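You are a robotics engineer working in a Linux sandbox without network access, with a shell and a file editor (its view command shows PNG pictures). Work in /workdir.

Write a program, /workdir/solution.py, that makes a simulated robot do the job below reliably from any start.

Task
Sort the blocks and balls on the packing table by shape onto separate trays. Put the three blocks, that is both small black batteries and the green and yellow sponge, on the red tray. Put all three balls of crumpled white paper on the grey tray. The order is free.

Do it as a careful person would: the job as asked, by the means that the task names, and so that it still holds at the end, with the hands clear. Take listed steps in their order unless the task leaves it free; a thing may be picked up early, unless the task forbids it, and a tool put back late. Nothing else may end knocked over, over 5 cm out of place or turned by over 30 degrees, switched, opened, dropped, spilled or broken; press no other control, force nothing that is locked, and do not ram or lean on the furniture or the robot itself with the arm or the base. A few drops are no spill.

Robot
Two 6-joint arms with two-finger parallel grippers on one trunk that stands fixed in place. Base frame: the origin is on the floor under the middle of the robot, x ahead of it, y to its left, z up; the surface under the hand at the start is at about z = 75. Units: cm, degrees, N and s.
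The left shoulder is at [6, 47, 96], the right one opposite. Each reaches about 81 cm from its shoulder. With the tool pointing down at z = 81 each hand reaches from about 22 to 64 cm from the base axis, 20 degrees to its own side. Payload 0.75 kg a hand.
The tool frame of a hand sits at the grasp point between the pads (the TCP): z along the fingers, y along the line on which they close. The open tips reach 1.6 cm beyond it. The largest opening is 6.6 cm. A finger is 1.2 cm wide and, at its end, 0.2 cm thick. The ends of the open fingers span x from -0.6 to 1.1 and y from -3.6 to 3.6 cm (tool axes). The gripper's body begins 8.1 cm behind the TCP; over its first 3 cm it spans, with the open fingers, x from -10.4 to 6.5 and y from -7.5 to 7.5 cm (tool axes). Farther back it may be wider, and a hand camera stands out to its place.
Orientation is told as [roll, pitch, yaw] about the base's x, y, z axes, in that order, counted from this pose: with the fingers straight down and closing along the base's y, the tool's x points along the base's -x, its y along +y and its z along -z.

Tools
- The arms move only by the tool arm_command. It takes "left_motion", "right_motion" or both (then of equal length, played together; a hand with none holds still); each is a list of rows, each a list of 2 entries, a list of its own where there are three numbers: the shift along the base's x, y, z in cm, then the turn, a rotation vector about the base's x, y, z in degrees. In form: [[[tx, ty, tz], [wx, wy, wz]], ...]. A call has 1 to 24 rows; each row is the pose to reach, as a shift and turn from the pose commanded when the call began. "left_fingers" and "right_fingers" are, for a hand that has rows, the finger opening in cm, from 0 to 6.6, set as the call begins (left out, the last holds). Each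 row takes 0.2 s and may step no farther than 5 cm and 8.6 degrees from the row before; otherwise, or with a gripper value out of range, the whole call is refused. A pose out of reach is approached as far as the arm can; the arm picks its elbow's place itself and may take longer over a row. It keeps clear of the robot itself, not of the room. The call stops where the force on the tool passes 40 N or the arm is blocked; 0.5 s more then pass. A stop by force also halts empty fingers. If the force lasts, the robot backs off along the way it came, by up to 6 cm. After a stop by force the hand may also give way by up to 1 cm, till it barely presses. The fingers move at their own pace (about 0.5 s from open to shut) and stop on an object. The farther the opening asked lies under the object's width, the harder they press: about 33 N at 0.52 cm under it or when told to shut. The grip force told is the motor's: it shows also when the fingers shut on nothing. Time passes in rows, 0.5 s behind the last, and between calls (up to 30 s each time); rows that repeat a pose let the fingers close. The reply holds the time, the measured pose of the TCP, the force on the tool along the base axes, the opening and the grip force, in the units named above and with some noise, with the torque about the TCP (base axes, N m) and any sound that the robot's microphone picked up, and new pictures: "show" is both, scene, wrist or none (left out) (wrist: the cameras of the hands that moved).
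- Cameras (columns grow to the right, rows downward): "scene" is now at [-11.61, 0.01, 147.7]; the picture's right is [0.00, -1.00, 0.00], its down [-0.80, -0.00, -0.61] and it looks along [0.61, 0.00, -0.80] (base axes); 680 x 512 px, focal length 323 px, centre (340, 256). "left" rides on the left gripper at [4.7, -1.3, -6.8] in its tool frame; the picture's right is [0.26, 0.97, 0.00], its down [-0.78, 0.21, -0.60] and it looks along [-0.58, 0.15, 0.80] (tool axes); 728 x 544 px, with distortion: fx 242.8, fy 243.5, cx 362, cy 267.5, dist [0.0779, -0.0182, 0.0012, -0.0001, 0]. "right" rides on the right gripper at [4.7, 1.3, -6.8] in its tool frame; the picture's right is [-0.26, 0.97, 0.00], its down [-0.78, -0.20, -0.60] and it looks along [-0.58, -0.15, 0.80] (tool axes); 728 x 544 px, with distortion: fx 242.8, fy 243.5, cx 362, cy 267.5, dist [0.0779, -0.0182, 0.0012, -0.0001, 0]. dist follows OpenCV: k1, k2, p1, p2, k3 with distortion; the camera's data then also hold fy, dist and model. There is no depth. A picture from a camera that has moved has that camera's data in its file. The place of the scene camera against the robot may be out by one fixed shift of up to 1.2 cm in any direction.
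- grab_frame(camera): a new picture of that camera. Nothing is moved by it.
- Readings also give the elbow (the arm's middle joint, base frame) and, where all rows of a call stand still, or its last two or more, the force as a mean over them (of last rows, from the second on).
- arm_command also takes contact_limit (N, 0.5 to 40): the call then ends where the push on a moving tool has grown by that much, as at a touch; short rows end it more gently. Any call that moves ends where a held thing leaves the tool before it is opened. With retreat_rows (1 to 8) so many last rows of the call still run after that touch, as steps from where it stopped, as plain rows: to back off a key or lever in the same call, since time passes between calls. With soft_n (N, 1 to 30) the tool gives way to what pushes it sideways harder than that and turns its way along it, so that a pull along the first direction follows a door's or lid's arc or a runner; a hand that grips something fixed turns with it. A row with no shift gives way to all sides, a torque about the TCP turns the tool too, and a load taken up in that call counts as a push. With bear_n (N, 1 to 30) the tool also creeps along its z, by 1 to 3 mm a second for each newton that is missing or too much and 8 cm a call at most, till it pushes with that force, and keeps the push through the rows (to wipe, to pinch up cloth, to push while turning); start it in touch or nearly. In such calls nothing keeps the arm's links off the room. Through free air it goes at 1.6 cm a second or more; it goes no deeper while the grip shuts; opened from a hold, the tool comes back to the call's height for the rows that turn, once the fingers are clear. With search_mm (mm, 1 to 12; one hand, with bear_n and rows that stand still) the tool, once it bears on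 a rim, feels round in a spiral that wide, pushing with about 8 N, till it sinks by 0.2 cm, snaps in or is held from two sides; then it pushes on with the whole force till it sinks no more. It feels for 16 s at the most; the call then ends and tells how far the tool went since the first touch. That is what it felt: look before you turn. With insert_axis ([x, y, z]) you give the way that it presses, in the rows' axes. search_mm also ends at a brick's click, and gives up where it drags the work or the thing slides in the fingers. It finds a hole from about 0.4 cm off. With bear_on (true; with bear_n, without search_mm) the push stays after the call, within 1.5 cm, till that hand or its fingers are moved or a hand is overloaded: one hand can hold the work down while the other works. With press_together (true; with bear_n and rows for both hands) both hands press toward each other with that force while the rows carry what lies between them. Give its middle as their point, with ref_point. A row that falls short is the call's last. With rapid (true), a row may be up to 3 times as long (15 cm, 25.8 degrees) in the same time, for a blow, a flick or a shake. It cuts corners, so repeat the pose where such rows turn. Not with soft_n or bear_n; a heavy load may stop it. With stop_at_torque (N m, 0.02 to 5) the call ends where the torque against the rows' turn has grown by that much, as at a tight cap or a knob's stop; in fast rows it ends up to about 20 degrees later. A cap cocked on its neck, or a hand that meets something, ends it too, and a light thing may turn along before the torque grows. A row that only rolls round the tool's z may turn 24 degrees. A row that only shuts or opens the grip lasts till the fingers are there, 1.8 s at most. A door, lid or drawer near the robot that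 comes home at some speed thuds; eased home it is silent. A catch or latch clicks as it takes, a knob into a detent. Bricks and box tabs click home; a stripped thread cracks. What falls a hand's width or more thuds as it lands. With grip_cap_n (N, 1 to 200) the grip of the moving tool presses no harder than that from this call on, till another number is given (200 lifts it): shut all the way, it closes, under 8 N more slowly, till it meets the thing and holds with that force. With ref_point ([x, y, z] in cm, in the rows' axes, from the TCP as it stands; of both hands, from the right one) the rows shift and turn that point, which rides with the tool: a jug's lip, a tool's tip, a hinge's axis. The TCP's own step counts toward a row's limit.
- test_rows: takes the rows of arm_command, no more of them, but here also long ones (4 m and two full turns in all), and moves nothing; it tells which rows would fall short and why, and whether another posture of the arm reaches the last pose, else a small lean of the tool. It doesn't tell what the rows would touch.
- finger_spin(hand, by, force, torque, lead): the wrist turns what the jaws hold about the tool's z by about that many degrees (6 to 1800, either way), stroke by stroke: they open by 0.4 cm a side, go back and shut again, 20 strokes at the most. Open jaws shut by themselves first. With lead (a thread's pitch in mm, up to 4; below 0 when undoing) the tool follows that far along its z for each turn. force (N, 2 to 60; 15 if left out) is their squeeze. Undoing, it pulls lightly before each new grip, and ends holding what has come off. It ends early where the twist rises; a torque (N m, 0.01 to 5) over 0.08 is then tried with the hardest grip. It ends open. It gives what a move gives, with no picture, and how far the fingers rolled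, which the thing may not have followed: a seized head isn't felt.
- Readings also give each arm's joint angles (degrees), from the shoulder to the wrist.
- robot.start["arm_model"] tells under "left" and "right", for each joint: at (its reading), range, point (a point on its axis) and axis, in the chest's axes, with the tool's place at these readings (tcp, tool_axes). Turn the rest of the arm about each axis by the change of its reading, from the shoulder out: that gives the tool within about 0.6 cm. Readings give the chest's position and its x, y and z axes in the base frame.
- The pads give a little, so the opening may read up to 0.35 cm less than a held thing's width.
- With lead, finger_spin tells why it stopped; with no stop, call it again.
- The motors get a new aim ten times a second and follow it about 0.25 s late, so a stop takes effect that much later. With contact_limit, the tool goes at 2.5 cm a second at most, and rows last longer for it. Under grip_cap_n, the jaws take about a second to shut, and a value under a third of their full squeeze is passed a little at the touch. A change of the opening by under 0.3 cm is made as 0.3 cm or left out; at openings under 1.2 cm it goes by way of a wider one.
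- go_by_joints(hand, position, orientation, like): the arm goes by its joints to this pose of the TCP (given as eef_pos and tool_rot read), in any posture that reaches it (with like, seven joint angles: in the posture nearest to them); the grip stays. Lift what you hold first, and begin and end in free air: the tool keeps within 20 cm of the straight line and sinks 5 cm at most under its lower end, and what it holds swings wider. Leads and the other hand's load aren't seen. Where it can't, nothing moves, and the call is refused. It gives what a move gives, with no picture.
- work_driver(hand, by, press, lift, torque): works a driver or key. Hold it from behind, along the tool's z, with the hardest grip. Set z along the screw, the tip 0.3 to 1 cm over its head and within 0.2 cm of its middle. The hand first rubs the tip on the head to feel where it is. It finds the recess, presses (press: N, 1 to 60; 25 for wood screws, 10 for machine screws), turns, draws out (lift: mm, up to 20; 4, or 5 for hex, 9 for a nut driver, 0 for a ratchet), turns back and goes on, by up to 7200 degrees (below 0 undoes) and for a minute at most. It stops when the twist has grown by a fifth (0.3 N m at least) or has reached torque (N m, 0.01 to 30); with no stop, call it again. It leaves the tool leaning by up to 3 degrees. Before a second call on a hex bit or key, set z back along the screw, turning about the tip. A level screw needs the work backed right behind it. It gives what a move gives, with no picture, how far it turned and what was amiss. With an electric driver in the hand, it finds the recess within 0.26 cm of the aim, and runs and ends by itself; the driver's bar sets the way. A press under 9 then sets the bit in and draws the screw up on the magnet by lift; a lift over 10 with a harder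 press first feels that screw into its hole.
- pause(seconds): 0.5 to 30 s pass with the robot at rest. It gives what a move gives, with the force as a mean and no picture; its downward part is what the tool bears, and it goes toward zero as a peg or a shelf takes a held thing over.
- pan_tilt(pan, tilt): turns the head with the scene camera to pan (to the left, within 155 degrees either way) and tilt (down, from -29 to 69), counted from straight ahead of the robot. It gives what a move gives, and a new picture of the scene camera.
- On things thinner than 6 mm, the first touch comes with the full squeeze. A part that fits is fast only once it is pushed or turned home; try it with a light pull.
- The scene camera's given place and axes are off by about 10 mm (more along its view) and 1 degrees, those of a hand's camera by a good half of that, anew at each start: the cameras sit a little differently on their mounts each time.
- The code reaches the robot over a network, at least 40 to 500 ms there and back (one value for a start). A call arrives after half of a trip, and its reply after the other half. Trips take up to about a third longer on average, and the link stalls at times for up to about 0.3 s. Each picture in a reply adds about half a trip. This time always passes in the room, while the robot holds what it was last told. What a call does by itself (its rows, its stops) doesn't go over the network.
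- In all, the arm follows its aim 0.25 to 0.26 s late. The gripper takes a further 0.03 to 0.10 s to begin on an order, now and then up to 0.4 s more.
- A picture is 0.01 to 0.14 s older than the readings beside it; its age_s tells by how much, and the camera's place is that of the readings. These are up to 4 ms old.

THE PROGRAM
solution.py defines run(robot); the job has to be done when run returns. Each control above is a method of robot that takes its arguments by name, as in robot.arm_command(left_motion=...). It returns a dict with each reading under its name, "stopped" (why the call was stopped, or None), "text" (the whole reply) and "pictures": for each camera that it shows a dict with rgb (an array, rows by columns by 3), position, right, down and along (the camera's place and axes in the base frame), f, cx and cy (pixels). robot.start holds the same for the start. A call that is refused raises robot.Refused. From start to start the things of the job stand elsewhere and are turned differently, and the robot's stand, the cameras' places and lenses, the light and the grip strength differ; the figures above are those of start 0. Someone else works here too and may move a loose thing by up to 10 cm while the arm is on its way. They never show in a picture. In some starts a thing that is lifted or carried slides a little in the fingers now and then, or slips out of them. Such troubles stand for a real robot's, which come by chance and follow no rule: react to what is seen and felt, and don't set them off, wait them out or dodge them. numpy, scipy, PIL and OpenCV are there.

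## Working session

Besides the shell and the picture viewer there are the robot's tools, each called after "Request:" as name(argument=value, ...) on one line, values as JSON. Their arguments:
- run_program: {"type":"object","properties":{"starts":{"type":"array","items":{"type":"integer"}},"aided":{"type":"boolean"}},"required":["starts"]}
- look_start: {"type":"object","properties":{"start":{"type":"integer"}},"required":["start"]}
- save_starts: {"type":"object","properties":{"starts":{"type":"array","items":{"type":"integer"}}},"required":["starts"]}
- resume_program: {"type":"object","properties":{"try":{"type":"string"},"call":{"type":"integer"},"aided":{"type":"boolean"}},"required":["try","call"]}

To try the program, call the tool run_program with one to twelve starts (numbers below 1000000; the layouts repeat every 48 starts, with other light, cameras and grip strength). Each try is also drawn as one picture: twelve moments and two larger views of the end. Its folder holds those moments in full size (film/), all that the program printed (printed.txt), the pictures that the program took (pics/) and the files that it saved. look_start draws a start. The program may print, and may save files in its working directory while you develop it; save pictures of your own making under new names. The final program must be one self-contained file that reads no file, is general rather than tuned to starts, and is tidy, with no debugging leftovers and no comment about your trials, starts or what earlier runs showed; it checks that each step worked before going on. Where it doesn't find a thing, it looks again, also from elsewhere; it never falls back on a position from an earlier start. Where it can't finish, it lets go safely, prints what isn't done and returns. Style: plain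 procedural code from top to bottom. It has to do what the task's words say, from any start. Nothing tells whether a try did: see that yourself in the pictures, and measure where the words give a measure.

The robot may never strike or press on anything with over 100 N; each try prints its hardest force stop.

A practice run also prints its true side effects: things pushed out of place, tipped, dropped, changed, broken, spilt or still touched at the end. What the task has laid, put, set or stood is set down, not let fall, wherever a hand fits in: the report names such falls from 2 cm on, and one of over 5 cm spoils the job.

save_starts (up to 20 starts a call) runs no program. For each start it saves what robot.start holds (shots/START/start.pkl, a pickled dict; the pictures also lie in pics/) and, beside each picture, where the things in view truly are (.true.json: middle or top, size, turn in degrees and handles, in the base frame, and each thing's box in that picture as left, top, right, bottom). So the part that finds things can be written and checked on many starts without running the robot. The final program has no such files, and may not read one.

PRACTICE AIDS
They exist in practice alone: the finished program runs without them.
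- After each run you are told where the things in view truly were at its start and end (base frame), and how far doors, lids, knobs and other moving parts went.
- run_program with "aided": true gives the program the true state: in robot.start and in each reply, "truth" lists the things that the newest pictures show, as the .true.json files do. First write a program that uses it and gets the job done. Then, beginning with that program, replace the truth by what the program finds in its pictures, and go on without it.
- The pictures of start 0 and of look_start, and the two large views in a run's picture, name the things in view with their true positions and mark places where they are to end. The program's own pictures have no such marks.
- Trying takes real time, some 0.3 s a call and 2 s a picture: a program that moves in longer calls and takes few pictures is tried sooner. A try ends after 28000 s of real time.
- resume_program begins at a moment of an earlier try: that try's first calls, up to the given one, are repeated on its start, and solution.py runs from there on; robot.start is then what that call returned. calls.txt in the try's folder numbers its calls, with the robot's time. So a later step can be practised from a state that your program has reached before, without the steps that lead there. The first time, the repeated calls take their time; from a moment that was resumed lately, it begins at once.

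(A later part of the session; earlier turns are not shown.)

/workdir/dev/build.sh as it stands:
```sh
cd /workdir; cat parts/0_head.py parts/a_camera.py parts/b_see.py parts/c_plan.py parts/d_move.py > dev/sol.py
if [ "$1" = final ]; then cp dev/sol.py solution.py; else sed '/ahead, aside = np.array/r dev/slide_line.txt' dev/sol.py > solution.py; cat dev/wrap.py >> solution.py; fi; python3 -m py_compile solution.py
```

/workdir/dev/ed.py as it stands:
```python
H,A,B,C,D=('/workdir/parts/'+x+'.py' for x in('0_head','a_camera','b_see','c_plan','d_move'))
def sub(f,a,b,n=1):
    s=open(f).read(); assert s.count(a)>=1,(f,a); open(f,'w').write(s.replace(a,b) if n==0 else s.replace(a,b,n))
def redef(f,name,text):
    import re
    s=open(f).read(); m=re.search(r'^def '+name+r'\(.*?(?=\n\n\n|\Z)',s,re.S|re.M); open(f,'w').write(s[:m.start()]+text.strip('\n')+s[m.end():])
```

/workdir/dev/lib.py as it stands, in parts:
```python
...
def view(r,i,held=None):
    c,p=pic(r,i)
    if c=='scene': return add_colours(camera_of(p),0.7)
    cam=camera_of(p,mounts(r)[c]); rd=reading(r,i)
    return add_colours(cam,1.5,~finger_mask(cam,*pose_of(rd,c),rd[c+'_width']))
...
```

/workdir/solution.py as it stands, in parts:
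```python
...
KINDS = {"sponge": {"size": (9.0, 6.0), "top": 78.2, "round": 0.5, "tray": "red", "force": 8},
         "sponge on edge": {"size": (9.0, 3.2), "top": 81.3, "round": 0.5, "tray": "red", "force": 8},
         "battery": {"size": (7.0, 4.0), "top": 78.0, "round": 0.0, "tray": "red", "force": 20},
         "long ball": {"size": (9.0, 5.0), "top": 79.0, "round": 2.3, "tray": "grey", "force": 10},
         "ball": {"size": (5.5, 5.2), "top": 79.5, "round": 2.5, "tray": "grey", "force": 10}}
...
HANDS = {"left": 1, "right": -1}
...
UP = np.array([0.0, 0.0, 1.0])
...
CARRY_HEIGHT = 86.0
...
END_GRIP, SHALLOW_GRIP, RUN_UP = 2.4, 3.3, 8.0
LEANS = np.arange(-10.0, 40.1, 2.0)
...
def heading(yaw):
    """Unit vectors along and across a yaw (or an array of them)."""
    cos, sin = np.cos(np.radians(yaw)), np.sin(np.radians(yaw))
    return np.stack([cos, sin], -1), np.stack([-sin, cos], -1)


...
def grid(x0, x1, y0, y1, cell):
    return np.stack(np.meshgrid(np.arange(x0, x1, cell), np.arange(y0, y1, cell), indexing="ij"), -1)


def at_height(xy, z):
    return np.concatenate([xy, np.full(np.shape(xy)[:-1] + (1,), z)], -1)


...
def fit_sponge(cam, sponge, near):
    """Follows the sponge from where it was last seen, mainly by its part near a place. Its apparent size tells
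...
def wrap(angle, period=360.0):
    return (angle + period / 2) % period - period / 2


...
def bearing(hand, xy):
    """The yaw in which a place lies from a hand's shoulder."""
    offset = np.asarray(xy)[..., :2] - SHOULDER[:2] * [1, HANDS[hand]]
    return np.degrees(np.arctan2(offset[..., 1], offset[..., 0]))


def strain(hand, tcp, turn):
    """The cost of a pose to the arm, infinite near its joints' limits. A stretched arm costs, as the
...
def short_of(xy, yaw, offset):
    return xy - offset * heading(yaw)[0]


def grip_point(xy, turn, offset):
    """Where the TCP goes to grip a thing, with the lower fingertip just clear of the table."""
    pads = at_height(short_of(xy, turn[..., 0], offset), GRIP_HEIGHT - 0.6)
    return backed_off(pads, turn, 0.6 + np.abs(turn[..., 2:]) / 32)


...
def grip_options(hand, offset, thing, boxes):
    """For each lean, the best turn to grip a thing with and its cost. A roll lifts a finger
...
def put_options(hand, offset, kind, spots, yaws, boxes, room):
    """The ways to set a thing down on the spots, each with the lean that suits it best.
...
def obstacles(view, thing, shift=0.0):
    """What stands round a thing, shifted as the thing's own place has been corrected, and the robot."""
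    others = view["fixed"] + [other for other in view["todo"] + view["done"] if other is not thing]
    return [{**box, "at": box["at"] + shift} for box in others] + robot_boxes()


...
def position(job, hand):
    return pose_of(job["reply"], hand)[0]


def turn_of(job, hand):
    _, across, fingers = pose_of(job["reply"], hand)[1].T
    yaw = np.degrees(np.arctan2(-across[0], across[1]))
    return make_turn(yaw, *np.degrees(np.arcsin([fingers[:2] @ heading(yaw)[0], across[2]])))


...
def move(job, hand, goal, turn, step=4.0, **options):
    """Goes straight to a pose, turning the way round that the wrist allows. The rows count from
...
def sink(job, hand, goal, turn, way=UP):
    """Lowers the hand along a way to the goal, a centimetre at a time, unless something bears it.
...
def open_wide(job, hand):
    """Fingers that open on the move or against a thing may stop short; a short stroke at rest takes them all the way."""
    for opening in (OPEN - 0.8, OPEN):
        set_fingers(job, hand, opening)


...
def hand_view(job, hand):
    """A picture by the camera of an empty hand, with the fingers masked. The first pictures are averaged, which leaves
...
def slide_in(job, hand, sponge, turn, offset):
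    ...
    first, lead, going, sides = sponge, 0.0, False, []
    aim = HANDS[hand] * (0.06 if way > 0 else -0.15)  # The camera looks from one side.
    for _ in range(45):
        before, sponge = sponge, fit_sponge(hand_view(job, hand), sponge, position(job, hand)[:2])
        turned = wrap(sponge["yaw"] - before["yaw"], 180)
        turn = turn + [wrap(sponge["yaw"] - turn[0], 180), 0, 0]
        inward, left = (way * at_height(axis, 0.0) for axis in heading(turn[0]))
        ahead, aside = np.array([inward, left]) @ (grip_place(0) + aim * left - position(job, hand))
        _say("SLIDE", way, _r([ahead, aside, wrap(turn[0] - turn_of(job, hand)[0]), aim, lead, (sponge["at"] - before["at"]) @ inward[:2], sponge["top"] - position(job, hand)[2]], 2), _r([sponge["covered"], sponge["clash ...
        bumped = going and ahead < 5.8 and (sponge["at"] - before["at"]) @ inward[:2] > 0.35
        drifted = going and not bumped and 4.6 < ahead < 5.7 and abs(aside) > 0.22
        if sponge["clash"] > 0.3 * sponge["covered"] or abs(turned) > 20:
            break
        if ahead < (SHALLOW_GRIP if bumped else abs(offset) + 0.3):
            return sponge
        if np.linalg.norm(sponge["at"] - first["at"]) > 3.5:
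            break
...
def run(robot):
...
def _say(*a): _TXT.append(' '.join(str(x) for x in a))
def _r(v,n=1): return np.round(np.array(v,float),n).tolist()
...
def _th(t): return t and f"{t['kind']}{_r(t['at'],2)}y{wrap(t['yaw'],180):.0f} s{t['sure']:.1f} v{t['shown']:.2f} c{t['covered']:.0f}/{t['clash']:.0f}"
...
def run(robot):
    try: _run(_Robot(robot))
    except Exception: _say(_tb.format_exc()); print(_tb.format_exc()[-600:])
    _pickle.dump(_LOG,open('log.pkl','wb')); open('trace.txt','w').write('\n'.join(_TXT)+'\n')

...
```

Request:
run_program(starts=[106,121,4,135], aided=true)

```text
start 106: the program ran to its end; ended at 770 s after 587 calls; force stops 0; side effects: none; picture: runs/032_start106/film.png
truly, at the start (base frame, cm): printer battery middle [29.2, -15.0, 76.5], turned -150.0 degrees; red tray top [65.0, 0.0, 75.3], turned -90.0 degrees; printer battery middle [42.7, 11.4, 76.5], turned -46.0 degrees; sponge middle [47.7, -18.9, 76.6]; crumpled wrapper middle [35.3, 26.8, 77.0], turned -103.0 degrees; grey tray top [63.0, 21.5, 75.4], turned -90.0 degrees; paper ball middle [33.2, 12.6, 77.2], turned -146.0 degrees; paper ball middle [29.4, 38.4, 77.2], turned -32.0 degrees; green pass sticker middle [55.0, 35.1, 75.1], turned -90.0 degrees; green pass sticker middle [60.0, 35.5, 75.1], turned -80.0 degrees; sticker sheet middle [60.0, 35.5, 75.0], turned -86.0 degrees; parcel scale tare button middle [53.7, 49.1, 76.9], slid to -0.0 (shut 0.0, open 0.2); grey tray middle [63.0, 21.5, 76.5], turned -90.0 degrees; green pass sticker middle [65.0, 35.8, 75.1], turned -70.0 degrees; parcel scale middle [64.5, 56.5, 75.9], turned -90.0 degrees; marker pen middle [76.0, 37.0, 75.9], turned -70.0 degrees
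truly, at the end (base frame, cm): printer battery middle [29.2, -15.0, 76.5], turned -150.0 degrees; red tray top [65.0, 0.0, 75.3], turned -90.0 degrees; printer battery middle [42.7, 11.4, 76.5], turned -46.0 degrees; sponge middle [35.7, -5.2, 76.6]; crumpled wrapper middle [35.3, 26.8, 77.0], turned -103.0 degrees; grey tray top [63.0, 21.5, 75.4], turned -90.0 degrees; paper ball middle [33.2, 12.6, 77.2], turned -146.0 degrees; paper ball middle [29.4, 38.4, 77.2], turned -32.0 degrees; mailer box right flap middle [66.7, -42.4, 82.6], turned to 152.0 degrees (shut 0.0, open 180.0); green pass sticker middle [55.0, 35.1, 75.1], turned -90.0 degrees; parcel scale middle [64.5, 56.5, 75.9], turned -90.0 degrees; green pass sticker middle [60.0, 35.5, 75.1], turned -80.0 degrees; sticker sheet middle [60.0, 35.5, 75.0], turned -86.0 degrees
truly, parts that move: parcel scale tare button slides from 0 (shut) to 2 (open) mm: -0 at the start, -0 to -0 on the way, -0 at the end; mailer box right flap turns from 0 (shut) to 180 (open) degrees: 152 at the start, 152 to 152 on the way, 152 at the end; mailer box left flap turns from 0 (shut) to 180 (open) degrees: 180.1 at the start, 180.1 to 180.1 on the way, 180.1 at the end
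Not done: the red tray lacks 3 of its 3 things; the grey tray lacks 3 of its 3 things

start 121: the program ran to its end; ended at 704 s after 728 calls; force stops 0; side effects: none; picture: runs/032_start121/film.png
truly, at the start (base frame, cm): printer battery middle [29.8, -3.8, 76.5], turned -94.0 degrees; red tray top [65.0, 0.0, 75.3], turned -90.0 degrees; printer battery middle [30.4, 16.0, 76.5], turned -158.0 degrees; sponge middle [29.2, -21.7, 76.6]; crumpled wrapper middle [45.4, 36.0, 77.0], turned 87.0 degrees; grey tray top [63.0, 21.5, 75.4], turned -90.0 degrees; paper ball middle [33.1, 4.0, 77.2], turned 73.0 degrees; paper ball middle [36.3, 40.9, 77.2], turned -128.0 degrees; green pass sticker middle [55.0, 35.1, 75.1], turned -90.0 degrees; parcel scale tare button middle [53.7, 49.1, 76.9], slid to -0.0 (shut 0.0, open 0.2); green pass sticker middle [60.0, 35.5, 75.1], turned -80.0 degrees; sticker sheet middle [60.0, 35.5, 75.0], turned -86.0 degrees; green pass sticker middle [65.0, 35.8, 75.1], turned -70.0 degrees; grey tray middle [63.0, 21.5, 76.5], turned -90.0 degrees; parcel scale middle [64.5, 56.5, 75.9], turned -90.0 degrees; marker pen middle [76.0, 37.0, 75.9], turned -70.0 degrees
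truly, at the end (base frame, cm): printer battery middle [29.8, -3.8, 76.5], turned -94.0 degrees; red tray top [65.0, 0.0, 75.3], turned -90.0 degrees; printer battery middle [30.4, 16.0, 76.5], turned -158.0 degrees; sponge middle [37.4, -11.7, 76.6]; crumpled wrapper middle [45.4, 36.0, 77.0], turned 87.0 degrees; grey tray top [63.0, 21.5, 75.4], turned -90.0 degrees; paper ball middle [33.1, 4.0, 77.2], turned 73.0 degrees; paper ball middle [36.3, 40.9, 77.2], turned -128.0 degrees; green pass sticker middle [55.0, 35.1, 75.1], turned -90.0 degrees; mailer box right flap middle [66.7, -42.4, 82.6], turned to 152.0 degrees (shut 0.0, open 180.0); parcel scale middle [64.5, 56.5, 75.9], turned -90.0 degrees; green pass sticker middle [60.0, 35.5, 75.1], turned -80.0 degrees; sticker sheet middle [60.0, 35.5, 75.0], turned -86.0 degrees
truly, parts that move: parcel scale tare button slides from 0 (shut) to 2 (open) mm: -0 at the start, -0 to -0 on the way, -0 at the end; mailer box right flap turns from 0 (shut) to 180 (open) degrees: 152 at the start, 152 to 152 on the way, 152 at the end; mailer box left flap turns from 0 (shut) to 180 (open) degrees: 180.1 at the start, 180.1 to 180.1 on the way, 180.1 at the end
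Not done: the red tray lacks 3 of its 3 things; the grey tray lacks 3 of its 3 things

start 4: the program ran to its end; ended at 700 s after 603 calls; force stops 0; side effects: none; picture: runs/032_start4/film.png
truly, at the start (base frame, cm): printer battery middle [33.8, -16.2, 76.5], turned 10.0 degrees; red tray top [65.0, 0.0, 75.3], turned -90.0 degrees; printer battery middle [40.9, 8.3, 76.5], turned -11.0 degrees; sponge middle [39.7, -31.2, 76.6]; crumpled wrapper middle [46.5, 24.8, 77.0], turned -94.0 degrees; grey tray top [63.0, 21.5, 75.4], turned -90.0 degrees; paper ball middle [28.8, 3.3, 77.2], turned -174.0 degrees; paper ball middle [43.5, 46.2, 77.2], turned -78.0 degrees; mailer box left flap middle [65.7, -15.4, 80.8], turned to 180.1 degrees (shut 0.0, open 180.0); green pass sticker middle [55.0, 35.1, 75.1], turned -90.0 degrees; red tray middle [65.0, 0.0, 77.5], turned -90.0 degrees; grey tray middle [63.0, 21.5, 76.5], turned -90.0 degrees; green pass sticker middle [60.0, 35.5, 75.1], turned -80.0 degrees; sticker sheet middle [60.0, 35.5, 75.0], turned -86.0 degrees; long wrapped lamp middle [65.6, -22.3, 77.4], turned -89.0 degrees; short wrapped lamp middle [64.3, -27.3, 77.4], turned -88.0 degrees
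truly, at the end (base frame, cm): printer battery middle [33.8, -16.2, 76.5], turned 10.0 degrees; red tray top [65.0, 0.0, 75.3], turned -90.0 degrees; printer battery middle [40.9, 8.3, 76.5], turned -11.0 degrees; sponge middle [39.4, -4.6, 76.6]; crumpled wrapper middle [46.5, 24.8, 77.0], turned -94.0 degrees; grey tray top [63.0, 21.5, 75.4], turned -90.0 degrees; paper ball middle [28.8, 3.3, 77.2], turned -174.0 degrees; paper ball middle [43.5, 46.2, 77.2], turned -78.0 degrees; mailer box right flap middle [66.7, -42.4, 82.6], turned to 152.0 degrees (shut 0.0, open 180.0); green pass sticker middle [55.0, 35.1, 75.1], turned -90.0 degrees; parcel scale middle [64.5, 56.5, 75.9], turned -90.0 degrees; green pass sticker middle [60.0, 35.5, 75.1], turned -80.0 degrees; sticker sheet middle [60.0, 35.5, 75.0], turned -86.0 degrees
truly, parts that move: mailer box left flap turns from 0 (shut) to 180 (open) degrees: 180.1 at the start, 180.1 to 180.1 on the way, 180.1 at the end; mailer box right flap turns from 0 (shut) to 180 (open) degrees: 152 at the start, 152 to 152 on the way, 152 at the end; parcel scale tare button slides from 0 (shut) to 2 (open) mm: -0 at the start, -0 to -0 on the way, -0 at the end
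Not done: the red tray lacks 3 of its 3 things; the grey tray lacks 3 of its 3 things

start 135: the program ran to its end; ended at 28 s after 17 calls; force stops 0; side effects: none; picture: runs/032_start135/film.png
truly, at the start (base frame, cm): printer battery middle [42.7, -16.2, 76.5], turned -54.0 degrees; red tray top [65.0, -10.0, 75.3], turned -90.0 degrees; printer battery middle [32.3, 10.6, 76.5], turned -57.0 degrees; sponge middle [28.1, -27.0, 76.6]; crumpled wrapper middle [40.3, 20.2, 77.0], turned 164.0 degrees; grey tray top [63.0, 11.5, 75.4], turned -90.0 degrees; paper ball middle [38.3, -5.3, 77.2], turned 140.0 degrees; paper ball middle [42.6, 31.9, 77.2], turned -16.0 degrees; green pass sticker middle [55.0, 25.1, 75.1], turned -90.0 degrees; green pass sticker middle [60.0, 25.5, 75.1], turned -80.0 degrees; sticker sheet middle [60.0, 25.5, 75.0], turned -86.0 degrees; parcel scale tare button middle [53.8, 39.0, 76.9], slid to -0.0 (shut 0.0, open 0.2); grey tray middle [63.0, 11.5, 76.5], turned -90.0 degrees
truly, at the end (base frame, cm): printer battery middle [42.7, -16.2, 76.5], turned -54.0 degrees; red tray top [65.0, -10.0, 75.3], turned -90.0 degrees; printer battery middle [32.3, 10.6, 76.5], turned -57.0 degrees; sponge middle [28.1, -27.0, 76.6]; crumpled wrapper middle [40.3, 20.2, 77.0], turned 164.0 degrees; grey tray top [63.0, 11.5, 75.4], turned -90.0 degrees; paper ball middle [38.3, -5.3, 77.2], turned 140.0 degrees; paper ball middle [42.6, 31.9, 77.2], turned -16.0 degrees; mailer box right flap middle [66.7, -52.4, 82.6], turned to 152.0 degrees (shut 0.0, open 180.0); parcel scale middle [64.5, 46.5, 75.9], turned -90.0 degrees; long wrapped lamp middle [66.8, -46.2, 77.4], turned -88.0 degrees;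 short wrapped lamp middle [64.3, -37.3, 77.4], turned -88.0 degrees; long wrapped lamp middle [66.1, -41.5, 77.4], turned -88.0 degrees; mailer box middle [65.9, -39.2, 78.0], turned -88.0 degrees; green pass sticker middle [55.0, 25.1, 75.1], turned -90.0 degrees
truly, parts that move: parcel scale tare button slides from 0 (shut) to 2 (open) mm: -0 at the start, -0 to -0 on the way, -0 at the end; mailer box right flap turns from 0 (shut) to 180 (open) degrees: 152 at the start, 152 to 152 on the way, 152 at the end; mailer box left flap turns from 0 (shut) to 180 (open) degrees: 180.1 at the start, 180.1 to 180.1 on the way, 180.1 at the end
Not done: the red tray lacks 3 of its 3 things; the grey tray lacks 3 of its 3 things
```

```bash
cd /workdir; python3 dev/sv.py 032_start106 032_start121 032_start4
```

```text
== 032_start106
#19 [47.15,-18.04]y54 right o2.4 twist 19 grip [54,8,0] n9 end2.8 aim-0.06 w3.8
#78 [38.73,-15.37]y67 right o2.4 twist 23 grip [67,4,0] n8 end3.3 aim-0.06 w3.45
#135 [40.98,-15.65]y50 right o2.4 twist 8 grip [50,10,0] (3.8 +0.05 t+1 m0.4) n15 end2.9 aim-0.28 w3.98
#207 [39.24,-15.75]y45 right o2.4 twist 1 grip [45,14,0] n9 end3.1 aim-0.06 w3.68
#267 [34.18,-5.42]y-79 left o2.4 twist -17 grip [-79,20,0] n10 end2.5 aim+0.06 w4.42
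#330 [32.67,1.22]y82 left o2.4 twist -38 grip [262,0,0] (3.5 -0.07 t+3 m0.5) n15 end3.2 aim-0.04 w3.93
#404 [30.94,3.61]y-86 right o2.4 twist 30 grip [94,12,0] n8 end3.0 aim-0.06 w3.73
#463 [36.51,-8.36]y90 left o2.4 twist -29 grip [-90,28,0] n9 end2.6 aim+0.06 w4.39
#524 [39.58,-2.77]y-47 left o2.4 twist 9 grip [-47,10,0] n10 end2.5 aim+0.06 w4.42
== 032_start121
#18 [27.18,-21.67]y-58 right o2.4 twist 72 grip [122,20,0] (3.7 +0.15 t+2 m0.4) (5.6 +0.55 t-1 m-0.2) (5.3 -0.48 t-0 m0.0) (5.6 +0.23 t-0 m0.0) (5.3 -0.31 t-0 m-0.1) (3.4 -0.12 t+3 m0.5) (5.1 +0.54 t-1 m-0.1) (4.7 -0.34 t+1 m0.1) TAKE!n45
#130 [26.21,-21.22]y-53 right o2.4 twist 75 grip [127,30,0] (4.8 -0.36 t+0 m-0.0) (5.7 -0.20 t+2 m0.4) (5.6 +0.23 t+1 m0.3) (5.5 +0.67 t-1 m-0.1) (5.3 -0.34 t+0 m0.1) (4.6 -0.23 t+3 m0.5) (3.8 +0.25 t+3 m0.5) (5.6 +0.27 t-1 m0.0) TAKE!n45
#246 [24.71,-20.62]y-49 right o2.4 twist 76 grip [131,6,0] (4.5 -0.23 t+4 m0.4) (5.3 +0.46 t-0 m-0.1) (4.8 -0.33 t+0 m0.1) (3.9 -0.03 t+3 m0.4) (4.0 -0.21 t+4 m0.6) (4.1 -0.20 t+6 m0.7) (4.6 +0.12 t-2 m0.7) TAKE!n45
#362 [22.15,-19.42]y-35 right o2.4 twist 85 grip [145,24,0] n8 end2.7 aim-0.06 w4.19
#418 [29.44,-13.4]y60 right o2.4 twist 5 grip [60,0,0] n10 end2.5 aim-0.06 w4.59
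#480 [29.18,-17.87]y60 right o2.4 twist 8 grip [60,0,0] n10 end2.3 aim-0.06 w4.62
#541 [35.46,-18.23]y58 right o2.4 twist 13 grip [58,6,0] n10 end2.5 aim-0.06 w4.61
#601 [31.17,-21.99]y10 right o-2.4 twist -35 grip [10,2,0] n9 end2.0 aim+0.15 w4.37
#660 [27.8,-17.41]y44 right o-2.4 twist -10 grip [44,-2,0] (4.4 -0.08 t+4 m0.5) n14 end2.2 aim+0.06 w4.41
== 032_start4
#18 [38.96,-29.74]y-53 right o2.4 twist 100 grip [127,18,0] n9 end2.6 aim-0.06 w4.3
#77 [35.06,-1.81]y59 left o2.4 twist -62 grip [239,14,0] n9 end2.7 aim+0.06 w4.48
#136 [32.59,20.42]y-17 left o2.4 twist 28 grip [-17,0,0] n10 end2.2 aim+0.06 w4.62
#198 [35.08,24.34]y-52 left o2.4 twist -14 grip [-52,2,0] n10 end2.4 aim+0.06 w4.65
#259 [32.6,20.55]y-15 left o2.4 twist 29 grip [-15,2,0] n10 end2.2 aim+0.06 w4.65
#320 [31,22.53]y-47 left o2.4 twist -3 grip [-47,2,0] (3.7 +0.07 t-3 m0.4) (4.0 +0.01 t+4 m0.6) n23 end2.4 aim+0.07 w4.51
#412 [34.94,-2.89]y-30 right o2.4 twist 93 grip [150,8,0] (5.0 -0.36 t+0 m-0.1) n14 end2.4 aim-0.06 w4.34
#481 [37.39,-22.96]y28 right o2.4 twist -9 grip [28,6,0] n10 end2.3 aim-0.06 w4.51
#542 [36.8,-23.1]y30 right o2.4 twist -8 grip [30,4,0] n10 end2.4 aim-0.06 w4.51
```

```bash
cd /workdir && awk '/#30 /,/#128 /' runs/032_start121/trace.txt | grep -v grab_frame | sed 's/ w 6.59.*//; s/\] \[[0-9., ]*\] (.*/]/' | cut -c1-130 | paste - - | cut -c1-220 | head -64
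```

```text
  #30 r 3 [-0.2, -0.0, -1.0]  -> [33.54, -29.08, 79.8] [122.0, 18.0, -0.0] F [4.0, 2.0, 7.0]	  #31 r 3 [0.0, -0.0, -1.0]  -> [33.46, -29.17, 78.72] [122.0, 18.0, 0.0] F [0.0, -1.0, 6.0]
  #32 r 1 [0.1, 0.1, -0.3]  -> [33.61, -29.04, 78.43] [122.0, 18.0, -0.0] F [3.0, 0.0, 6.0]	SINK 0.06
SLIDE 1.0 [7.78, -0.2, 1.0, -0.06, 0.0, -0.27, 0.42]	  #34 r 2 [-0.2, 0.7, 0.1]  -> [33.15, -28.52, 78.29] [123.0, 18.0, 0.0] F [-5.0, -3.0, 3.0]
SLIDE 1.0 [7.11, -0.28, 0.17, -0.06, 0.0, 0.04, 0.53]	  #36 r 2 [-0.2, 0.8, 0.2]  -> [32.77, -27.86, 78.39] [123.0, 18.0, 0.0] F [-12.0, -7.0, 5.0]
SLIDE 1.0 [6.38, -0.24, -0.36, -0.06, 0.0, 0.03, 0.44]	  #38 r 2 [-0.2, 0.8, 0.1]  -> [32.49, -27.11, 78.39] [123.0, 18.0, 0.0] F [-2.0, -3.0, 3.0]
SLIDE 1.0 [5.67, -0.05, -0.34, -0.06, 0.0, 0.06, 0.39]	  #40 r 2 [-0.4, 0.7, 0.1]  -> [32.23, -26.42, 78.37] [123.0, 18.0, 0.0] F [-1.0, -2.0, 2.0]
SLIDE 1.0 [4.81, 0.2, -0.91, -0.06, 0.0, -0.14, 0.44]	  #42 r 2 [-0.6, 0.5, 0.1]  -> [31.79, -25.81, 78.18] [122.0, 18.0, 0.0] F [12.0, 4.0, -5.0]
SLIDE 1.0 [3.98, 0.15, 0.75, -0.06, 0.0, -0.06, 0.64]	  #44 r 2 [-0.5, 0.6, 0.3]  -> [31.25, -25.34, 78.14] [122.0, 18.0, 0.0] F [12.0, 6.0, -10.0]
SLIDE 1.0 [3.72, 0.15, 1.72, -0.06, 0.0, 0.44, 0.7]	  #46 r 7 [2.2, -3.1, 0.4]  -> [32.61, -28.47, 78.28] [124.0, 19.0, 1.0] F [-3.0, -1.0, -11.0]
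  #47 r 1 [0.8, -0.0, 0.2]  -> [33.45, -28.49, 78.61] [125.0, 18.0, -0.0] F [-5.0, -1.0, -8.0]	SLIDE 1.0 [7.61, -0.28, 0.5, -0.35, 0.09, 0.03, 0.29]
  #49 r 2 [-0.3, 0.7, -0.1]  -> [33.36, -27.85, 78.7] [125.0, 18.0, -0.0] F [-6.0, -4.0, -5.0]	SLIDE 1.0 [7.06, -0.01, -0.22, -0.35, 0.09, 0.05, 0.14]
  #51 r 2 [-0.5, 0.6, -0.2]  -> [33.12, -27.19, 78.77] [125.0, 18.0, -0.0] F [-7.0, -4.0, -2.0]	SLIDE 1.0 [6.39, 0.24, -0.43, -0.35, 0.09, 0.02, 0.12]
  #53 r 2 [-0.7, 0.4, -0.3]  -> [32.9, -26.59, 78.75] [125.0, 18.0, -1.0] F [6.0, 1.0, 0.0]	SLIDE 1.0 [5.6, 0.55, -1.17, -0.35, 0.09, -0.16, 0.24]
  #55 r 4 [0.3, -2.1, -0.2]  -> [32.93, -28.51, 78.32] [123.0, 18.0, 0.0] F [5.0, 3.0, -4.0]	SLIDE 1.0 [7.35, -0.66, 1.64, -0.35, 0.4, 0.09, 0.57]
  #57 r 2 [-0.2, 0.8, 0.2]  -> [32.48, -28.13, 78.33] [125.0, 18.0, 1.0] F [-4.0, -4.0, -4.0]	SLIDE 1.0 [6.81, -0.83, 0.05, -0.35, 0.4, 0.06, 0.51]
  #59 r 2 [-0.1, 0.9, 0.1]  -> [32.09, -27.42, 78.4] [125.0, 18.0, 1.0] F [-5.0, -4.0, -2.0]	SLIDE 1.0 [6.03, -0.7, -0.07, -0.35, 0.4, 0.03, 0.44]
  #61 r 2 [-0.2, 0.8, 0.1]  -> [31.88, -26.67, 78.42] [125.0, 18.0, 0.0] F [-5.0, -4.0, -2.0]	SLIDE 1.0 [5.31, -0.48, -0.25, -0.35, 0.4, 0.01, 0.38]
  #63 r 4 [1.6, -1.6, 0.1]  -> [33.54, -27.87, 78.69] [125.0, 18.0, -1.0] F [-10.0, -2.0, -3.0]	  #64 r 1 [-0.1, -0.4, -0.2]  -> [33.62, -28.27, 78.73] [125.0, 18.0, -1.0] F [-12.0, -3.0, 1.0]
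SLIDE 1.0 [7.58, -0.04, -0.07, -0.35, 0.11, -0.04, 0.16]	  #66 r 2 [-0.5, 0.6, -0.2]  -> [33.35, -27.87, 78.68] [125.0, 18.0, -0.0] F [-14.0, -8.0, 4.0]
SLIDE 1.0 [7.11, -0.03, 0.06, -0.35, 0.11, -0.0, 0.19]	  #68 r 2 [-0.5, 0.6, -0.2]  -> [33.09, -27.15, 78.72] [125.0, 18.0, -0.0] F [2.0, 0.0, 6.0]
SLIDE 1.0 [6.32, 0.27, -0.83, -0.35, 0.11, -0.04, 0.19]	  #70 r 2 [-0.7, 0.4, -0.2]  -> [32.58, -26.61, 78.6] [124.0, 18.0, -0.0] F [5.0, 0.0, 6.0]
SLIDE 1.0 [5.57, 0.23, -0.26, -0.35, 0.11, 0.0, 0.32]	  #72 r 4 [0.7, -1.9, -0.1]  -> [33.27, -28.21, 78.47] [124.0, 18.0, -0.0] F [3.0, 3.0, 3.0]
SLIDE 1.0 [7.28, -0.19, 0.61, -0.35, 0.25, -0.02, 0.45]	  #74 r 2 [-0.5, 0.6, 0.1]  -> [32.74, -27.91, 78.35] [124.0, 18.0, 0.0] F [3.0, 0.0, 1.0]
SLIDE 1.0 [6.77, -0.48, 0.41, -0.35, 0.25, 0.03, 0.5]	  #76 r 2 [-0.2, 0.7, 0.2]  -> [32.32, -27.3, 78.37] [125.0, 18.0, 0.0] F [0.0, -1.0, 1.0]
SLIDE 1.0 [6.11, -0.46, -0.36, -0.35, 0.25, 0.09, 0.46]	  #78 r 2 [-0.3, 0.7, 0.1]  -> [31.98, -26.59, 78.37] [125.0, 18.0, 0.0] F [3.0, 0.0, 1.0]
SLIDE 1.0 [5.29, -0.31, -0.27, -0.35, 0.25, -0.05, 0.46]	  #80 r 4 [1.4, -1.7, 0.1]  -> [32.97, -28.17, 78.43] [124.0, 18.0, 0.0] F [-11.0, -4.0, -1.0]
SLIDE 1.0 [7.15, -0.47, 0.55, -0.35, 0.06, -0.02, 0.44]	  #82 r 2 [-0.1, 0.8, 0.1]  -> [33.1, -27.53, 78.63] [125.0, 18.0, -0.0] F [-4.0, -5.0, 4.0]
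SLIDE 1.0 [6.69, -0.0, -0.09, -0.35, 0.06, 0.03, 0.25]	  #84 r 2 [-0.5, 0.6, -0.1]  -> [32.85, -26.8, 78.62] [125.0, 18.0, -1.0] F [2.0, -1.0, 2.0]
SLIDE 1.0 [5.89, 0.35, -1.41, -0.35, 0.06, -0.06, 0.28]	  #86 r 2 [-0.8, 0.4, -0.1]  -> [32.23, -26.42, 78.45] [124.0, 18.0, 0.0] F [9.0, 2.0, 2.0]
SLIDE 1.0 [5.22, 0.07, 0.06, -0.35, 0.06, 0.01, 0.42]	  #88 r 2 [-0.5, 0.5, 0.1]  -> [31.59, -25.88, 78.27] [124.0, 18.0, 0.0] F [9.0, 5.0, -2.0]
SLIDE 1.0 [4.42, -0.22, 0.83, -0.35, 0.06, 0.02, 0.58]	  #90 r 2 [-0.2, 0.7, 0.2]  -> [31.2, -25.23, 78.27] [124.0, 18.0, 0.0] F [10.0, 4.0, -4.0]
SLIDE 1.0 [3.64, -0.16, 0.16, -0.35, 0.06, -0.05, 0.58]	  #92 r 2 [-0.3, 0.7, 0.3]  -> [30.65, -24.66, 78.25] [124.0, 18.0, 1.0] F [4.0, 2.0, -8.0]
SLIDE 1.0 [3.41, -0.12, 2.99, -0.35, 0.06, 0.54, 0.56]	  #94 r 7 [2.6, -3.2, 0.2]  -> [33.07, -27.65, 78.74] [127.0, 18.0, -0.0] F [-8.0, -2.0, -4.0]
SLIDE 1.0 [7.31, -0.29, 0.91, -0.35, -0.01, 0.04, 0.11]	  #96 r 2 [-0.2, 0.8, -0.3]  -> [33.09, -26.97, 78.94] [128.0, 18.0, -1.0] F [-11.0, -5.0, 2.0]
SLIDE 1.0 [6.7, 0.2, -0.37, -0.35, -0.01, -0.05, -0.02]	  #98 r 2 [-0.6, 0.5, -0.4]  -> [32.62, -26.39, 78.71] [128.0, 18.0, -0.0] F [-5.0, -4.0, 6.0]
SLIDE 1.0 [5.85, 0.33, -1.16, -0.35, -0.01, -0.08, 0.26]	  #100 r 2 [-0.7, 0.4, -0.2]  -> [32.33, -25.82, 78.61] [127.0, 18.0, -0.0] F [5.0, 1.0, 5.0]
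SLIDE 1.0 [5.1, 0.54, -0.57, -0.35, -0.01, -0.13, 0.43]	  #102 r 5 [0.7, -2.4, -0.1]  -> [32.9, -28.08, 78.21] [126.0, 18.0, -0.0] F [4.0, 4.0, -0.0]
SLIDE 1.0 [7.4, -0.61, 2.28, -0.35, 0.32, 0.13, 0.69]	  #104 r 2 [-0.2, 0.8, 0.3]  -> [32.19, -27.83, 78.25] [128.0, 18.0, 1.0] F [-11.0, -6.0, 0.0]
SLIDE 1.0 [6.81, -1.0, 0.19, -0.35, 0.32, 0.05, 0.61]	  #106 r 2 [0.1, 1.0, 0.2]  -> [32.24, -26.79, 78.52] [128.0, 18.0, 0.0] F [-5.0, -3.0, 2.0]
SLIDE 1.0 [6.12, -0.35, -0.56, -0.35, 0.32, 0.11, 0.34]	  #108 r 2 [-0.4, 0.6, -0.0]  -> [32.13, -26.07, 78.51] [128.0, 18.0, -0.0] F [8.0, 2.0, -2.0]
SLIDE 1.0 [5.31, 0.12, -1.1, -0.35, 0.32, -0.18, 0.44]	  #110 r 2 [-0.8, 0.3, 0.0]  -> [31.38, -25.76, 78.24] [127.0, 18.0, 0.0] F [12.0, 5.0, -5.0]
SLIDE 1.0 [4.66, -0.34, 0.54, -0.35, 0.32, 0.08, 0.59]	  #112 r 5 [1.9, -2.1, 0.3]  -> [32.67, -27.82, 78.39] [127.0, 18.0, 0.0] F [-7.0, -2.0, -5.0]
  #113 r 1 [0.6, -0.1, 0.1]  -> [33.35, -27.9, 78.66] [128.0, 18.0, -0.0] F [-9.0, -2.0, -2.0]	SLIDE 1.0 [7.58, -0.18, 0.24, -0.35, 0.11, 0.01, 0.25]
  #115 r 2 [-0.4, 0.6, -0.2]  -> [33.13, -27.39, 78.71] [128.0, 18.0, -0.0] F [-10.0, -6.0, 1.0]	SLIDE 1.0 [7.04, -0.05, -0.38, -0.35, 0.11, -0.01, 0.2]
  #117 r 2 [-0.5, 0.5, -0.2]  -> [32.95, -26.73, 78.77] [128.0, 18.0, -1.0] F [0.0, -2.0, 4.0]	SLIDE 1.0 [6.41, 0.28, -0.52, -0.35, 0.11, 0.02, 0.13]
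  #119 r 2 [-0.8, 0.4, -0.3]  -> [32.42, -26.27, 78.56] [128.0, 18.0, -0.0] F [4.0, 1.0, 2.0]	SLIDE 1.0 [5.72, 0.16, -0.22, -0.35, 0.11, -0.03, 0.34]
  #121 r 2 [-0.7, 0.4, -0.1]  -> [31.72, -25.8, 78.42] [127.0, 18.0, 0.0] F [4.0, 2.0, 2.0]	SLIDE 1.0 [4.92, -0.03, -0.26, -0.35, 0.11, -0.0, 0.45]
  #123 r 2 [-0.4, 0.6, 0.1]  -> [31.25, -25.26, 78.36] [127.0, 18.0, 0.0] F [8.0, 3.0, 1.0]	SLIDE 1.0 [4.12, -0.06, -0.09, -0.35, 0.11, -0.05, 0.56]
  #125 r 2 [-0.4, 0.6, 0.1]  -> [30.72, -24.63, 78.25] [127.0, 18.0, 0.0] F [9.0, 4.0, -2.0]	  #126 r 6 [1.8, -2.4, 0.0]  -> [32.06, -26.96, 78.23] [127.0, 18.0, 0.0] F [-7.0, -3.0, -2.0]
TAKE None	  #127 r 5 [0.0, 0.0, 9.8]  -> [32.05, -27.07, 87.18] [127.0, 18.0, 2.0] F [-2.0, -1.0, -10.0]
  #128 r 19 [1.0, -24.9, 15.8] {'right_fingers': 6.6} -> [33.34, -51.55, 103.99] [2.0, -1.0, -2.0] F [-12.0, 3.0, -8.0]	
```

```bash
cd /workdir && mkdir -p old5 && cp parts/* old5/ && cat > /tmp/e.py <<'E'
exec(open('/workdir/dev/ed.py').read())
redef(D,'settle','''
def settle(job, hand, goal, turn, across, tries):
    """Nudges the hand until it reads close to the pose, above all across the fingers.
    Friction swallows small nudges, so each aims a little beyond."""
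    left = at_height(heading(turn[0])[1], 0.0)
    for _ in range(tries):
        error = goal - position(job, hand)
        if abs(error @ left) < across and np.linalg.norm(error) < 0.5:
            break
        stopped = move(job, hand, goal + 0.1 * np.sign(error @ left) * left, turn, 1.0)
        if stopped:
            return stopped
    return None
''')
redef(D,'slide_in','''
def slide_in(job, hand, sponge, turn, offset):
    """The sponge barely fits between the fingers and flips if one comes down on its edge, so they go down at its
    end and slide along its sides, a step for each picture. If they bump its end, they back off and aim
    farther to that side in the next run. Returns the sponge as last seen if they got round it."""
    def grip_place(offset):
        return grip_point(sponge["at"], turn, offset) + (0.4 + np.clip(sponge["top"] - KINDS["sponge"]["top"], -0.6, 0.6)) * UP

    way = np.sign(offset)
    entry = grip_place(way * RUN_UP)
    open_wide(job, hand)
    if move(job, hand, at_height(entry[:2], position(job, hand)[2] + 2.5), turn, 1.5) or sink(job, hand, entry, turn) > 0.9:
        return None
    first, bumped, sides = sponge, False, []
    aim = HANDS[hand] * (0.06 if way > 0 else -0.15)  # The camera looks from one side.
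    for _ in range(50):
        before, sponge = sponge, fit_sponge(hand_view(job, hand), sponge, position(job, hand)[:2])
        turned = wrap(sponge["yaw"] - before["yaw"], 180)
        turn = turn + [wrap(sponge["yaw"] - turn[0], 180), 0, 0]
        inward, left = (way * at_height(axis, 0.0) for axis in heading(turn[0]))
        ahead, aside = np.array([inward, left]) @ (grip_place(0) + aim * left - position(job, hand))
        bumped = not bumped and ahead < 5.8 and (sponge["at"] - before["at"]) @ inward[:2] > 0.32
        if sponge["clash"] > 0.3 * sponge["covered"] or abs(turned) > 20:
            break
        if ahead < (SHALLOW_GRIP if bumped else abs(offset) + 0.3):
            return sponge
        if np.linalg.norm(sponge["at"] - first["at"]) > 3.5:
            break
        if bumped:
            sides.append(np.sign(4 * aside - turned))
            stride = 0.07 if -sides[-1] in sides else 0.14
            aim = np.clip(aim + sides[-1] * stride, -0.35, 0.35)
        goal = grip_place(way * (RUN_UP - 0.8 if bumped else max(ahead - 0.65, abs(offset) - 0.2))) + aim * left
        if move(job, hand, goal, turn, 0.6) or settle(job, hand, goal, turn, 0.4 if bumped else 0.1, 8):
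            break
    move(job, hand, position(job, hand) - 3 * inward, turn_of(job, hand), 0.6)
    return None
''')
E
python3 /tmp/e.py; sed -i 's/aim, lead, /aim, 0, /' dev/slide_line.txt
cat > dev/x6.py <<'E'

def plan(view):
    s=[t for t in view['todo'] if t['kind']=='sponge']
    if not s: return None
    thing=s[0]; thing['tried']=[]; boxes=obstacles(view,thing); rng=np.random.default_rng(int(1000*abs(thing['at']).sum()))
    for n in range(400):
        hand=rng.choice(list(HANDS)); offset=-END_GRIP if rng.random()<0.15 else END_GRIP
        costs,turns=grip_options(hand,offset,thing,boxes); i=rng.integers(5,21) if offset>0 else rng.integers(3,7)
        if costs[i]>(2.5 if n<200 else 8)+(LEANS[i]/22)**2: continue
        if n<150 and abs(wrap(turns[i][0]-bearing(hand,thing['at']),180))<45: continue
        xy,turn,cost=put_options(hand,offset,'sponge',grid(30,43,-30,31,2.).reshape(-1,2),np.arange(-180,180,15),boxes,3.5)
        tw=np.abs(wrap(turn[:,0]-bearing(hand,xy)))
        ok=np.nonzero((cost-(tw/22)**2<3)&(tw>50)&(tw<110))[0]
        if not len(ok): continue
        j=rng.choice(ok); t=turn[j].copy(); t[1]=max(LEANS[i]+rng.uniform(0,8),0)
        if not strain(hand,at_height(short_of(xy[j],t[0],offset),CARRY_HEIGHT),t)<1: continue
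        w={"thing":thing,"hand":str(hand),"offset":offset,"cost":costs[i],"floor":0.0,"via":(hand,offset),"grip":turns[i],"put":(xy[j],t)}
        _say('PLAN',f"{_th(thing)} {hand} o{offset} twist {wrap(turns[i][0]-bearing(hand,thing['at'])):.0f} grip {_r(w['grip'],0)} put {_r(w['put'][0])} {_r(w['put'][1],0)}"); return w
ROUNDS=8
E
sh dev/build.sh && cat dev/x6.py >> solution.py
```

```text
(no output)
```

Request:
run_program(starts=[121,15,4], aided=true)

```text
start 121: the program ran to its end; ended at 786 s after 791 calls; force stops 0; side effects: none; picture: runs/033_start121/film.png
truly, at the start (base frame, cm): printer battery middle [29.8, -3.8, 76.5], turned -94.0 degrees; red tray top [65.0, 0.0, 75.3], turned -90.0 degrees; printer battery middle [30.4, 16.0, 76.5], turned -158.0 degrees; sponge middle [29.2, -21.7, 76.6]; crumpled wrapper middle [45.4, 36.0, 77.0], turned 87.0 degrees; grey tray top [63.0, 21.5, 75.4], turned -90.0 degrees; paper ball middle [33.1, 4.0, 77.2], turned 73.0 degrees; paper ball middle [36.3, 40.9, 77.2], turned -128.0 degrees; green pass sticker middle [55.0, 35.1, 75.1], turned -90.0 degrees; parcel scale tare button middle [53.7, 49.1, 76.9], slid to -0.0 (shut 0.0, open 0.2); green pass sticker middle [60.0, 35.5, 75.1], turned -80.0 degrees; sticker sheet middle [60.0, 35.5, 75.0], turned -86.0 degrees; green pass sticker middle [65.0, 35.8, 75.1], turned -70.0 degrees; grey tray middle [63.0, 21.5, 76.5], turned -90.0 degrees; parcel scale middle [64.5, 56.5, 75.9], turned -90.0 degrees; marker pen middle [76.0, 37.0, 75.9], turned -70.0 degrees
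truly, at the end (base frame, cm): printer battery middle [29.8, -3.8, 76.5], turned -94.0 degrees; red tray top [65.0, 0.0, 75.3], turned -90.0 degrees; printer battery middle [30.4, 16.0, 76.5], turned -158.0 degrees; sponge middle [40.9, -23.9, 76.6]; crumpled wrapper middle [45.4, 36.0, 77.0], turned 87.0 degrees; grey tray top [63.0, 21.5, 75.4], turned -90.0 degrees; paper ball middle [33.1, 4.0, 77.2], turned 73.0 degrees; paper ball middle [36.3, 40.9, 77.2], turned -128.0 degrees; green pass sticker middle [55.0, 35.1, 75.1], turned -90.0 degrees; mailer box right flap middle [66.7, -42.4, 82.6], turned to 152.0 degrees (shut 0.0, open 180.0); parcel scale middle [64.5, 56.5, 75.9], turned -90.0 degrees; green pass sticker middle [60.0, 35.5, 75.1], turned -80.0 degrees; sticker sheet middle [60.0, 35.5, 75.0], turned -86.0 degrees; blue bin middle [70.0, -63.2, 81.5], turned -96.0 degrees
truly, parts that move: parcel scale tare button slides from 0 (shut) to 2 (open) mm: -0 at the start, -0 to -0 on the way, -0 at the end; mailer box right flap turns from 0 (shut) to 180 (open) degrees: 152 at the start, 152 to 152 on the way, 152 at the end; mailer box left flap turns from 0 (shut) to 180 (open) degrees: 180.1 at the start, 180.1 to 180.1 on the way, 180.1 at the end
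Not done: the red tray lacks 3 of its 3 things; the grey tray lacks 3 of its 3 things

start 15: the program ran to its end; ended at 854 s after 941 calls; force stops 0; side effects: none; picture: runs/033_start15/film.png
truly, at the start (base frame, cm): printer battery middle [26.1, -14.6, 76.5], turned -153.0 degrees; red tray top [67.9, -13.5, 75.3], turned -80.0 degrees; printer battery middle [30.5, 10.8, 76.5], turned 180.0 degrees; sponge middle [39.3, -31.6, 76.6]; crumpled wrapper middle [35.9, 21.9, 77.0], turned 105.0 degrees; grey tray top [63.0, 11.5, 75.4], turned -90.0 degrees; paper ball middle [35.5, -0.7, 77.2], turned 6.0 degrees; paper ball middle [41.7, 35.2, 77.2], turned 28.0 degrees; green pass sticker middle [55.0, 25.1, 75.1], turned -90.0 degrees; parcel scale tare button middle [53.8, 39.0, 76.9], slid to -0.0 (shut 0.0, open 0.2); green pass sticker middle [60.0, 25.5, 75.1], turned -80.0 degrees; sticker sheet middle [60.0, 25.5, 75.0], turned -86.0 degrees; grey tray middle [63.0, 11.5, 76.5], turned -90.0 degrees; green pass sticker middle [65.0, 25.8, 75.1], turned -70.0 degrees
truly, at the end (base frame, cm): printer battery middle [26.0, -14.2, 76.5], turned -154.0 degrees; red tray top [67.9, -13.5, 75.3], turned -80.0 degrees; printer battery middle [30.5, 10.8, 76.5], turned 180.0 degrees; sponge middle [40.3, -33.3, 76.6]; crumpled wrapper middle [35.9, 21.9, 77.0], turned 105.0 degrees; grey tray top [63.0, 11.5, 75.4], turned -90.0 degrees; paper ball middle [35.5, -0.7, 77.2], turned 6.0 degrees; paper ball middle [41.7, 35.2, 77.2], turned 28.0 degrees; mailer box right flap middle [66.7, -52.4, 82.6], turned to 152.0 degrees (shut 0.0, open 180.0); parcel scale middle [64.5, 46.5, 75.9], turned -90.0 degrees; long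 wrapped lamp middle [66.8, -46.2, 77.4], turned -88.0 degrees; short wrapped lamp middle [64.3, -37.3, 77.4], turned -88.0 degrees; long wrapped lamp middle [66.1, -41.5, 77.4], turned -88.0 degrees; mailer box middle [65.9, -39.2, 78.0], turned -88.0 degrees
truly, parts that move: parcel scale tare button slides from 0 (shut) to 2 (open) mm: -0 at the start, -0 to -0 on the way, -0 at the end; mailer box right flap turns from 0 (shut) to 180 (open) degrees: 152 at the start, 152 to 152 on the way, 152 at the end; mailer box left flap turns from 0 (shut) to 180 (open) degrees: 180.1 at the start, 180.1 to 180.1 on the way, 180.1 at the end
Not done: the red tray lacks 3 of its 3 things; the grey tray lacks 3 of its 3 things

start 4: the program ran to its end; ended at 149 s after 135 calls; force stops 0; side effects: none; picture: runs/033_start4/film.png
truly, at the start (base frame, cm): printer battery middle [33.8, -16.2, 76.5], turned 10.0 degrees; red tray top [65.0, 0.0, 75.3], turned -90.0 degrees; printer battery middle [40.9, 8.3, 76.5], turned -11.0 degrees; sponge middle [39.7, -31.2, 76.6]; crumpled wrapper middle [46.5, 24.8, 77.0], turned -94.0 degrees; grey tray top [63.0, 21.5, 75.4], turned -90.0 degrees; paper ball middle [28.8, 3.3, 77.2], turned -174.0 degrees; paper ball middle [43.5, 46.2, 77.2], turned -78.0 degrees; mailer box left flap middle [65.7, -15.4, 80.8], turned to 180.1 degrees (shut 0.0, open 180.0); green pass sticker middle [55.0, 35.1, 75.1], turned -90.0 degrees; red tray middle [65.0, 0.0, 77.5], turned -90.0 degrees; grey tray middle [63.0, 21.5, 76.5], turned -90.0 degrees; green pass sticker middle [60.0, 35.5, 75.1], turned -80.0 degrees; sticker sheet middle [60.0, 35.5, 75.0], turned -86.0 degrees; long wrapped lamp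 middle [65.6, -22.3, 77.4], turned -89.0 degrees; short wrapped lamp middle [64.3, -27.3, 77.4], turned -88.0 degrees
truly, at the end (base frame, cm): printer battery middle [33.8, -16.2, 76.5], turned 10.0 degrees; red tray top [65.0, 0.0, 75.3], turned -90.0 degrees; printer battery middle [40.9, 8.3, 76.5], turned -11.0 degrees; sponge middle [39.4, -4.7, 76.6]; crumpled wrapper middle [46.5, 24.8, 77.0], turned -94.0 degrees; grey tray top [63.0, 21.5, 75.4], turned -90.0 degrees; paper ball middle [28.8, 3.3, 77.2], turned -174.0 degrees; paper ball middle [43.5, 46.2, 77.2], turned -78.0 degrees; green pass sticker middle [55.0, 35.1, 75.1], turned -90.0 degrees; mailer box right flap middle [66.7, -42.4, 82.6], turned to 152.0 degrees (shut 0.0, open 180.0); parcel scale middle [64.5, 56.5, 75.9], turned -90.0 degrees; green pass sticker middle [60.0, 35.5, 75.1], turned -80.0 degrees; sticker sheet middle [60.0, 35.5, 75.0], turned -86.0 degrees
truly, parts that move: mailer box left flap turns from 0 (shut) to 180 (open) degrees: 180.1 at the start, 180.1 to 180.1 on the way, 180.1 at the end; mailer box right flap turns from 0 (shut) to 180 (open) degrees: 152 at the start, 152 to 152 on the way, 152 at the end; parcel scale tare button slides from 0 (shut) to 2 (open) mm: -0 at the start, -0 to -0 on the way, -0 at the end
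Not done: the red tray lacks 3 of its 3 things; the grey tray lacks 3 of its 3 things
```

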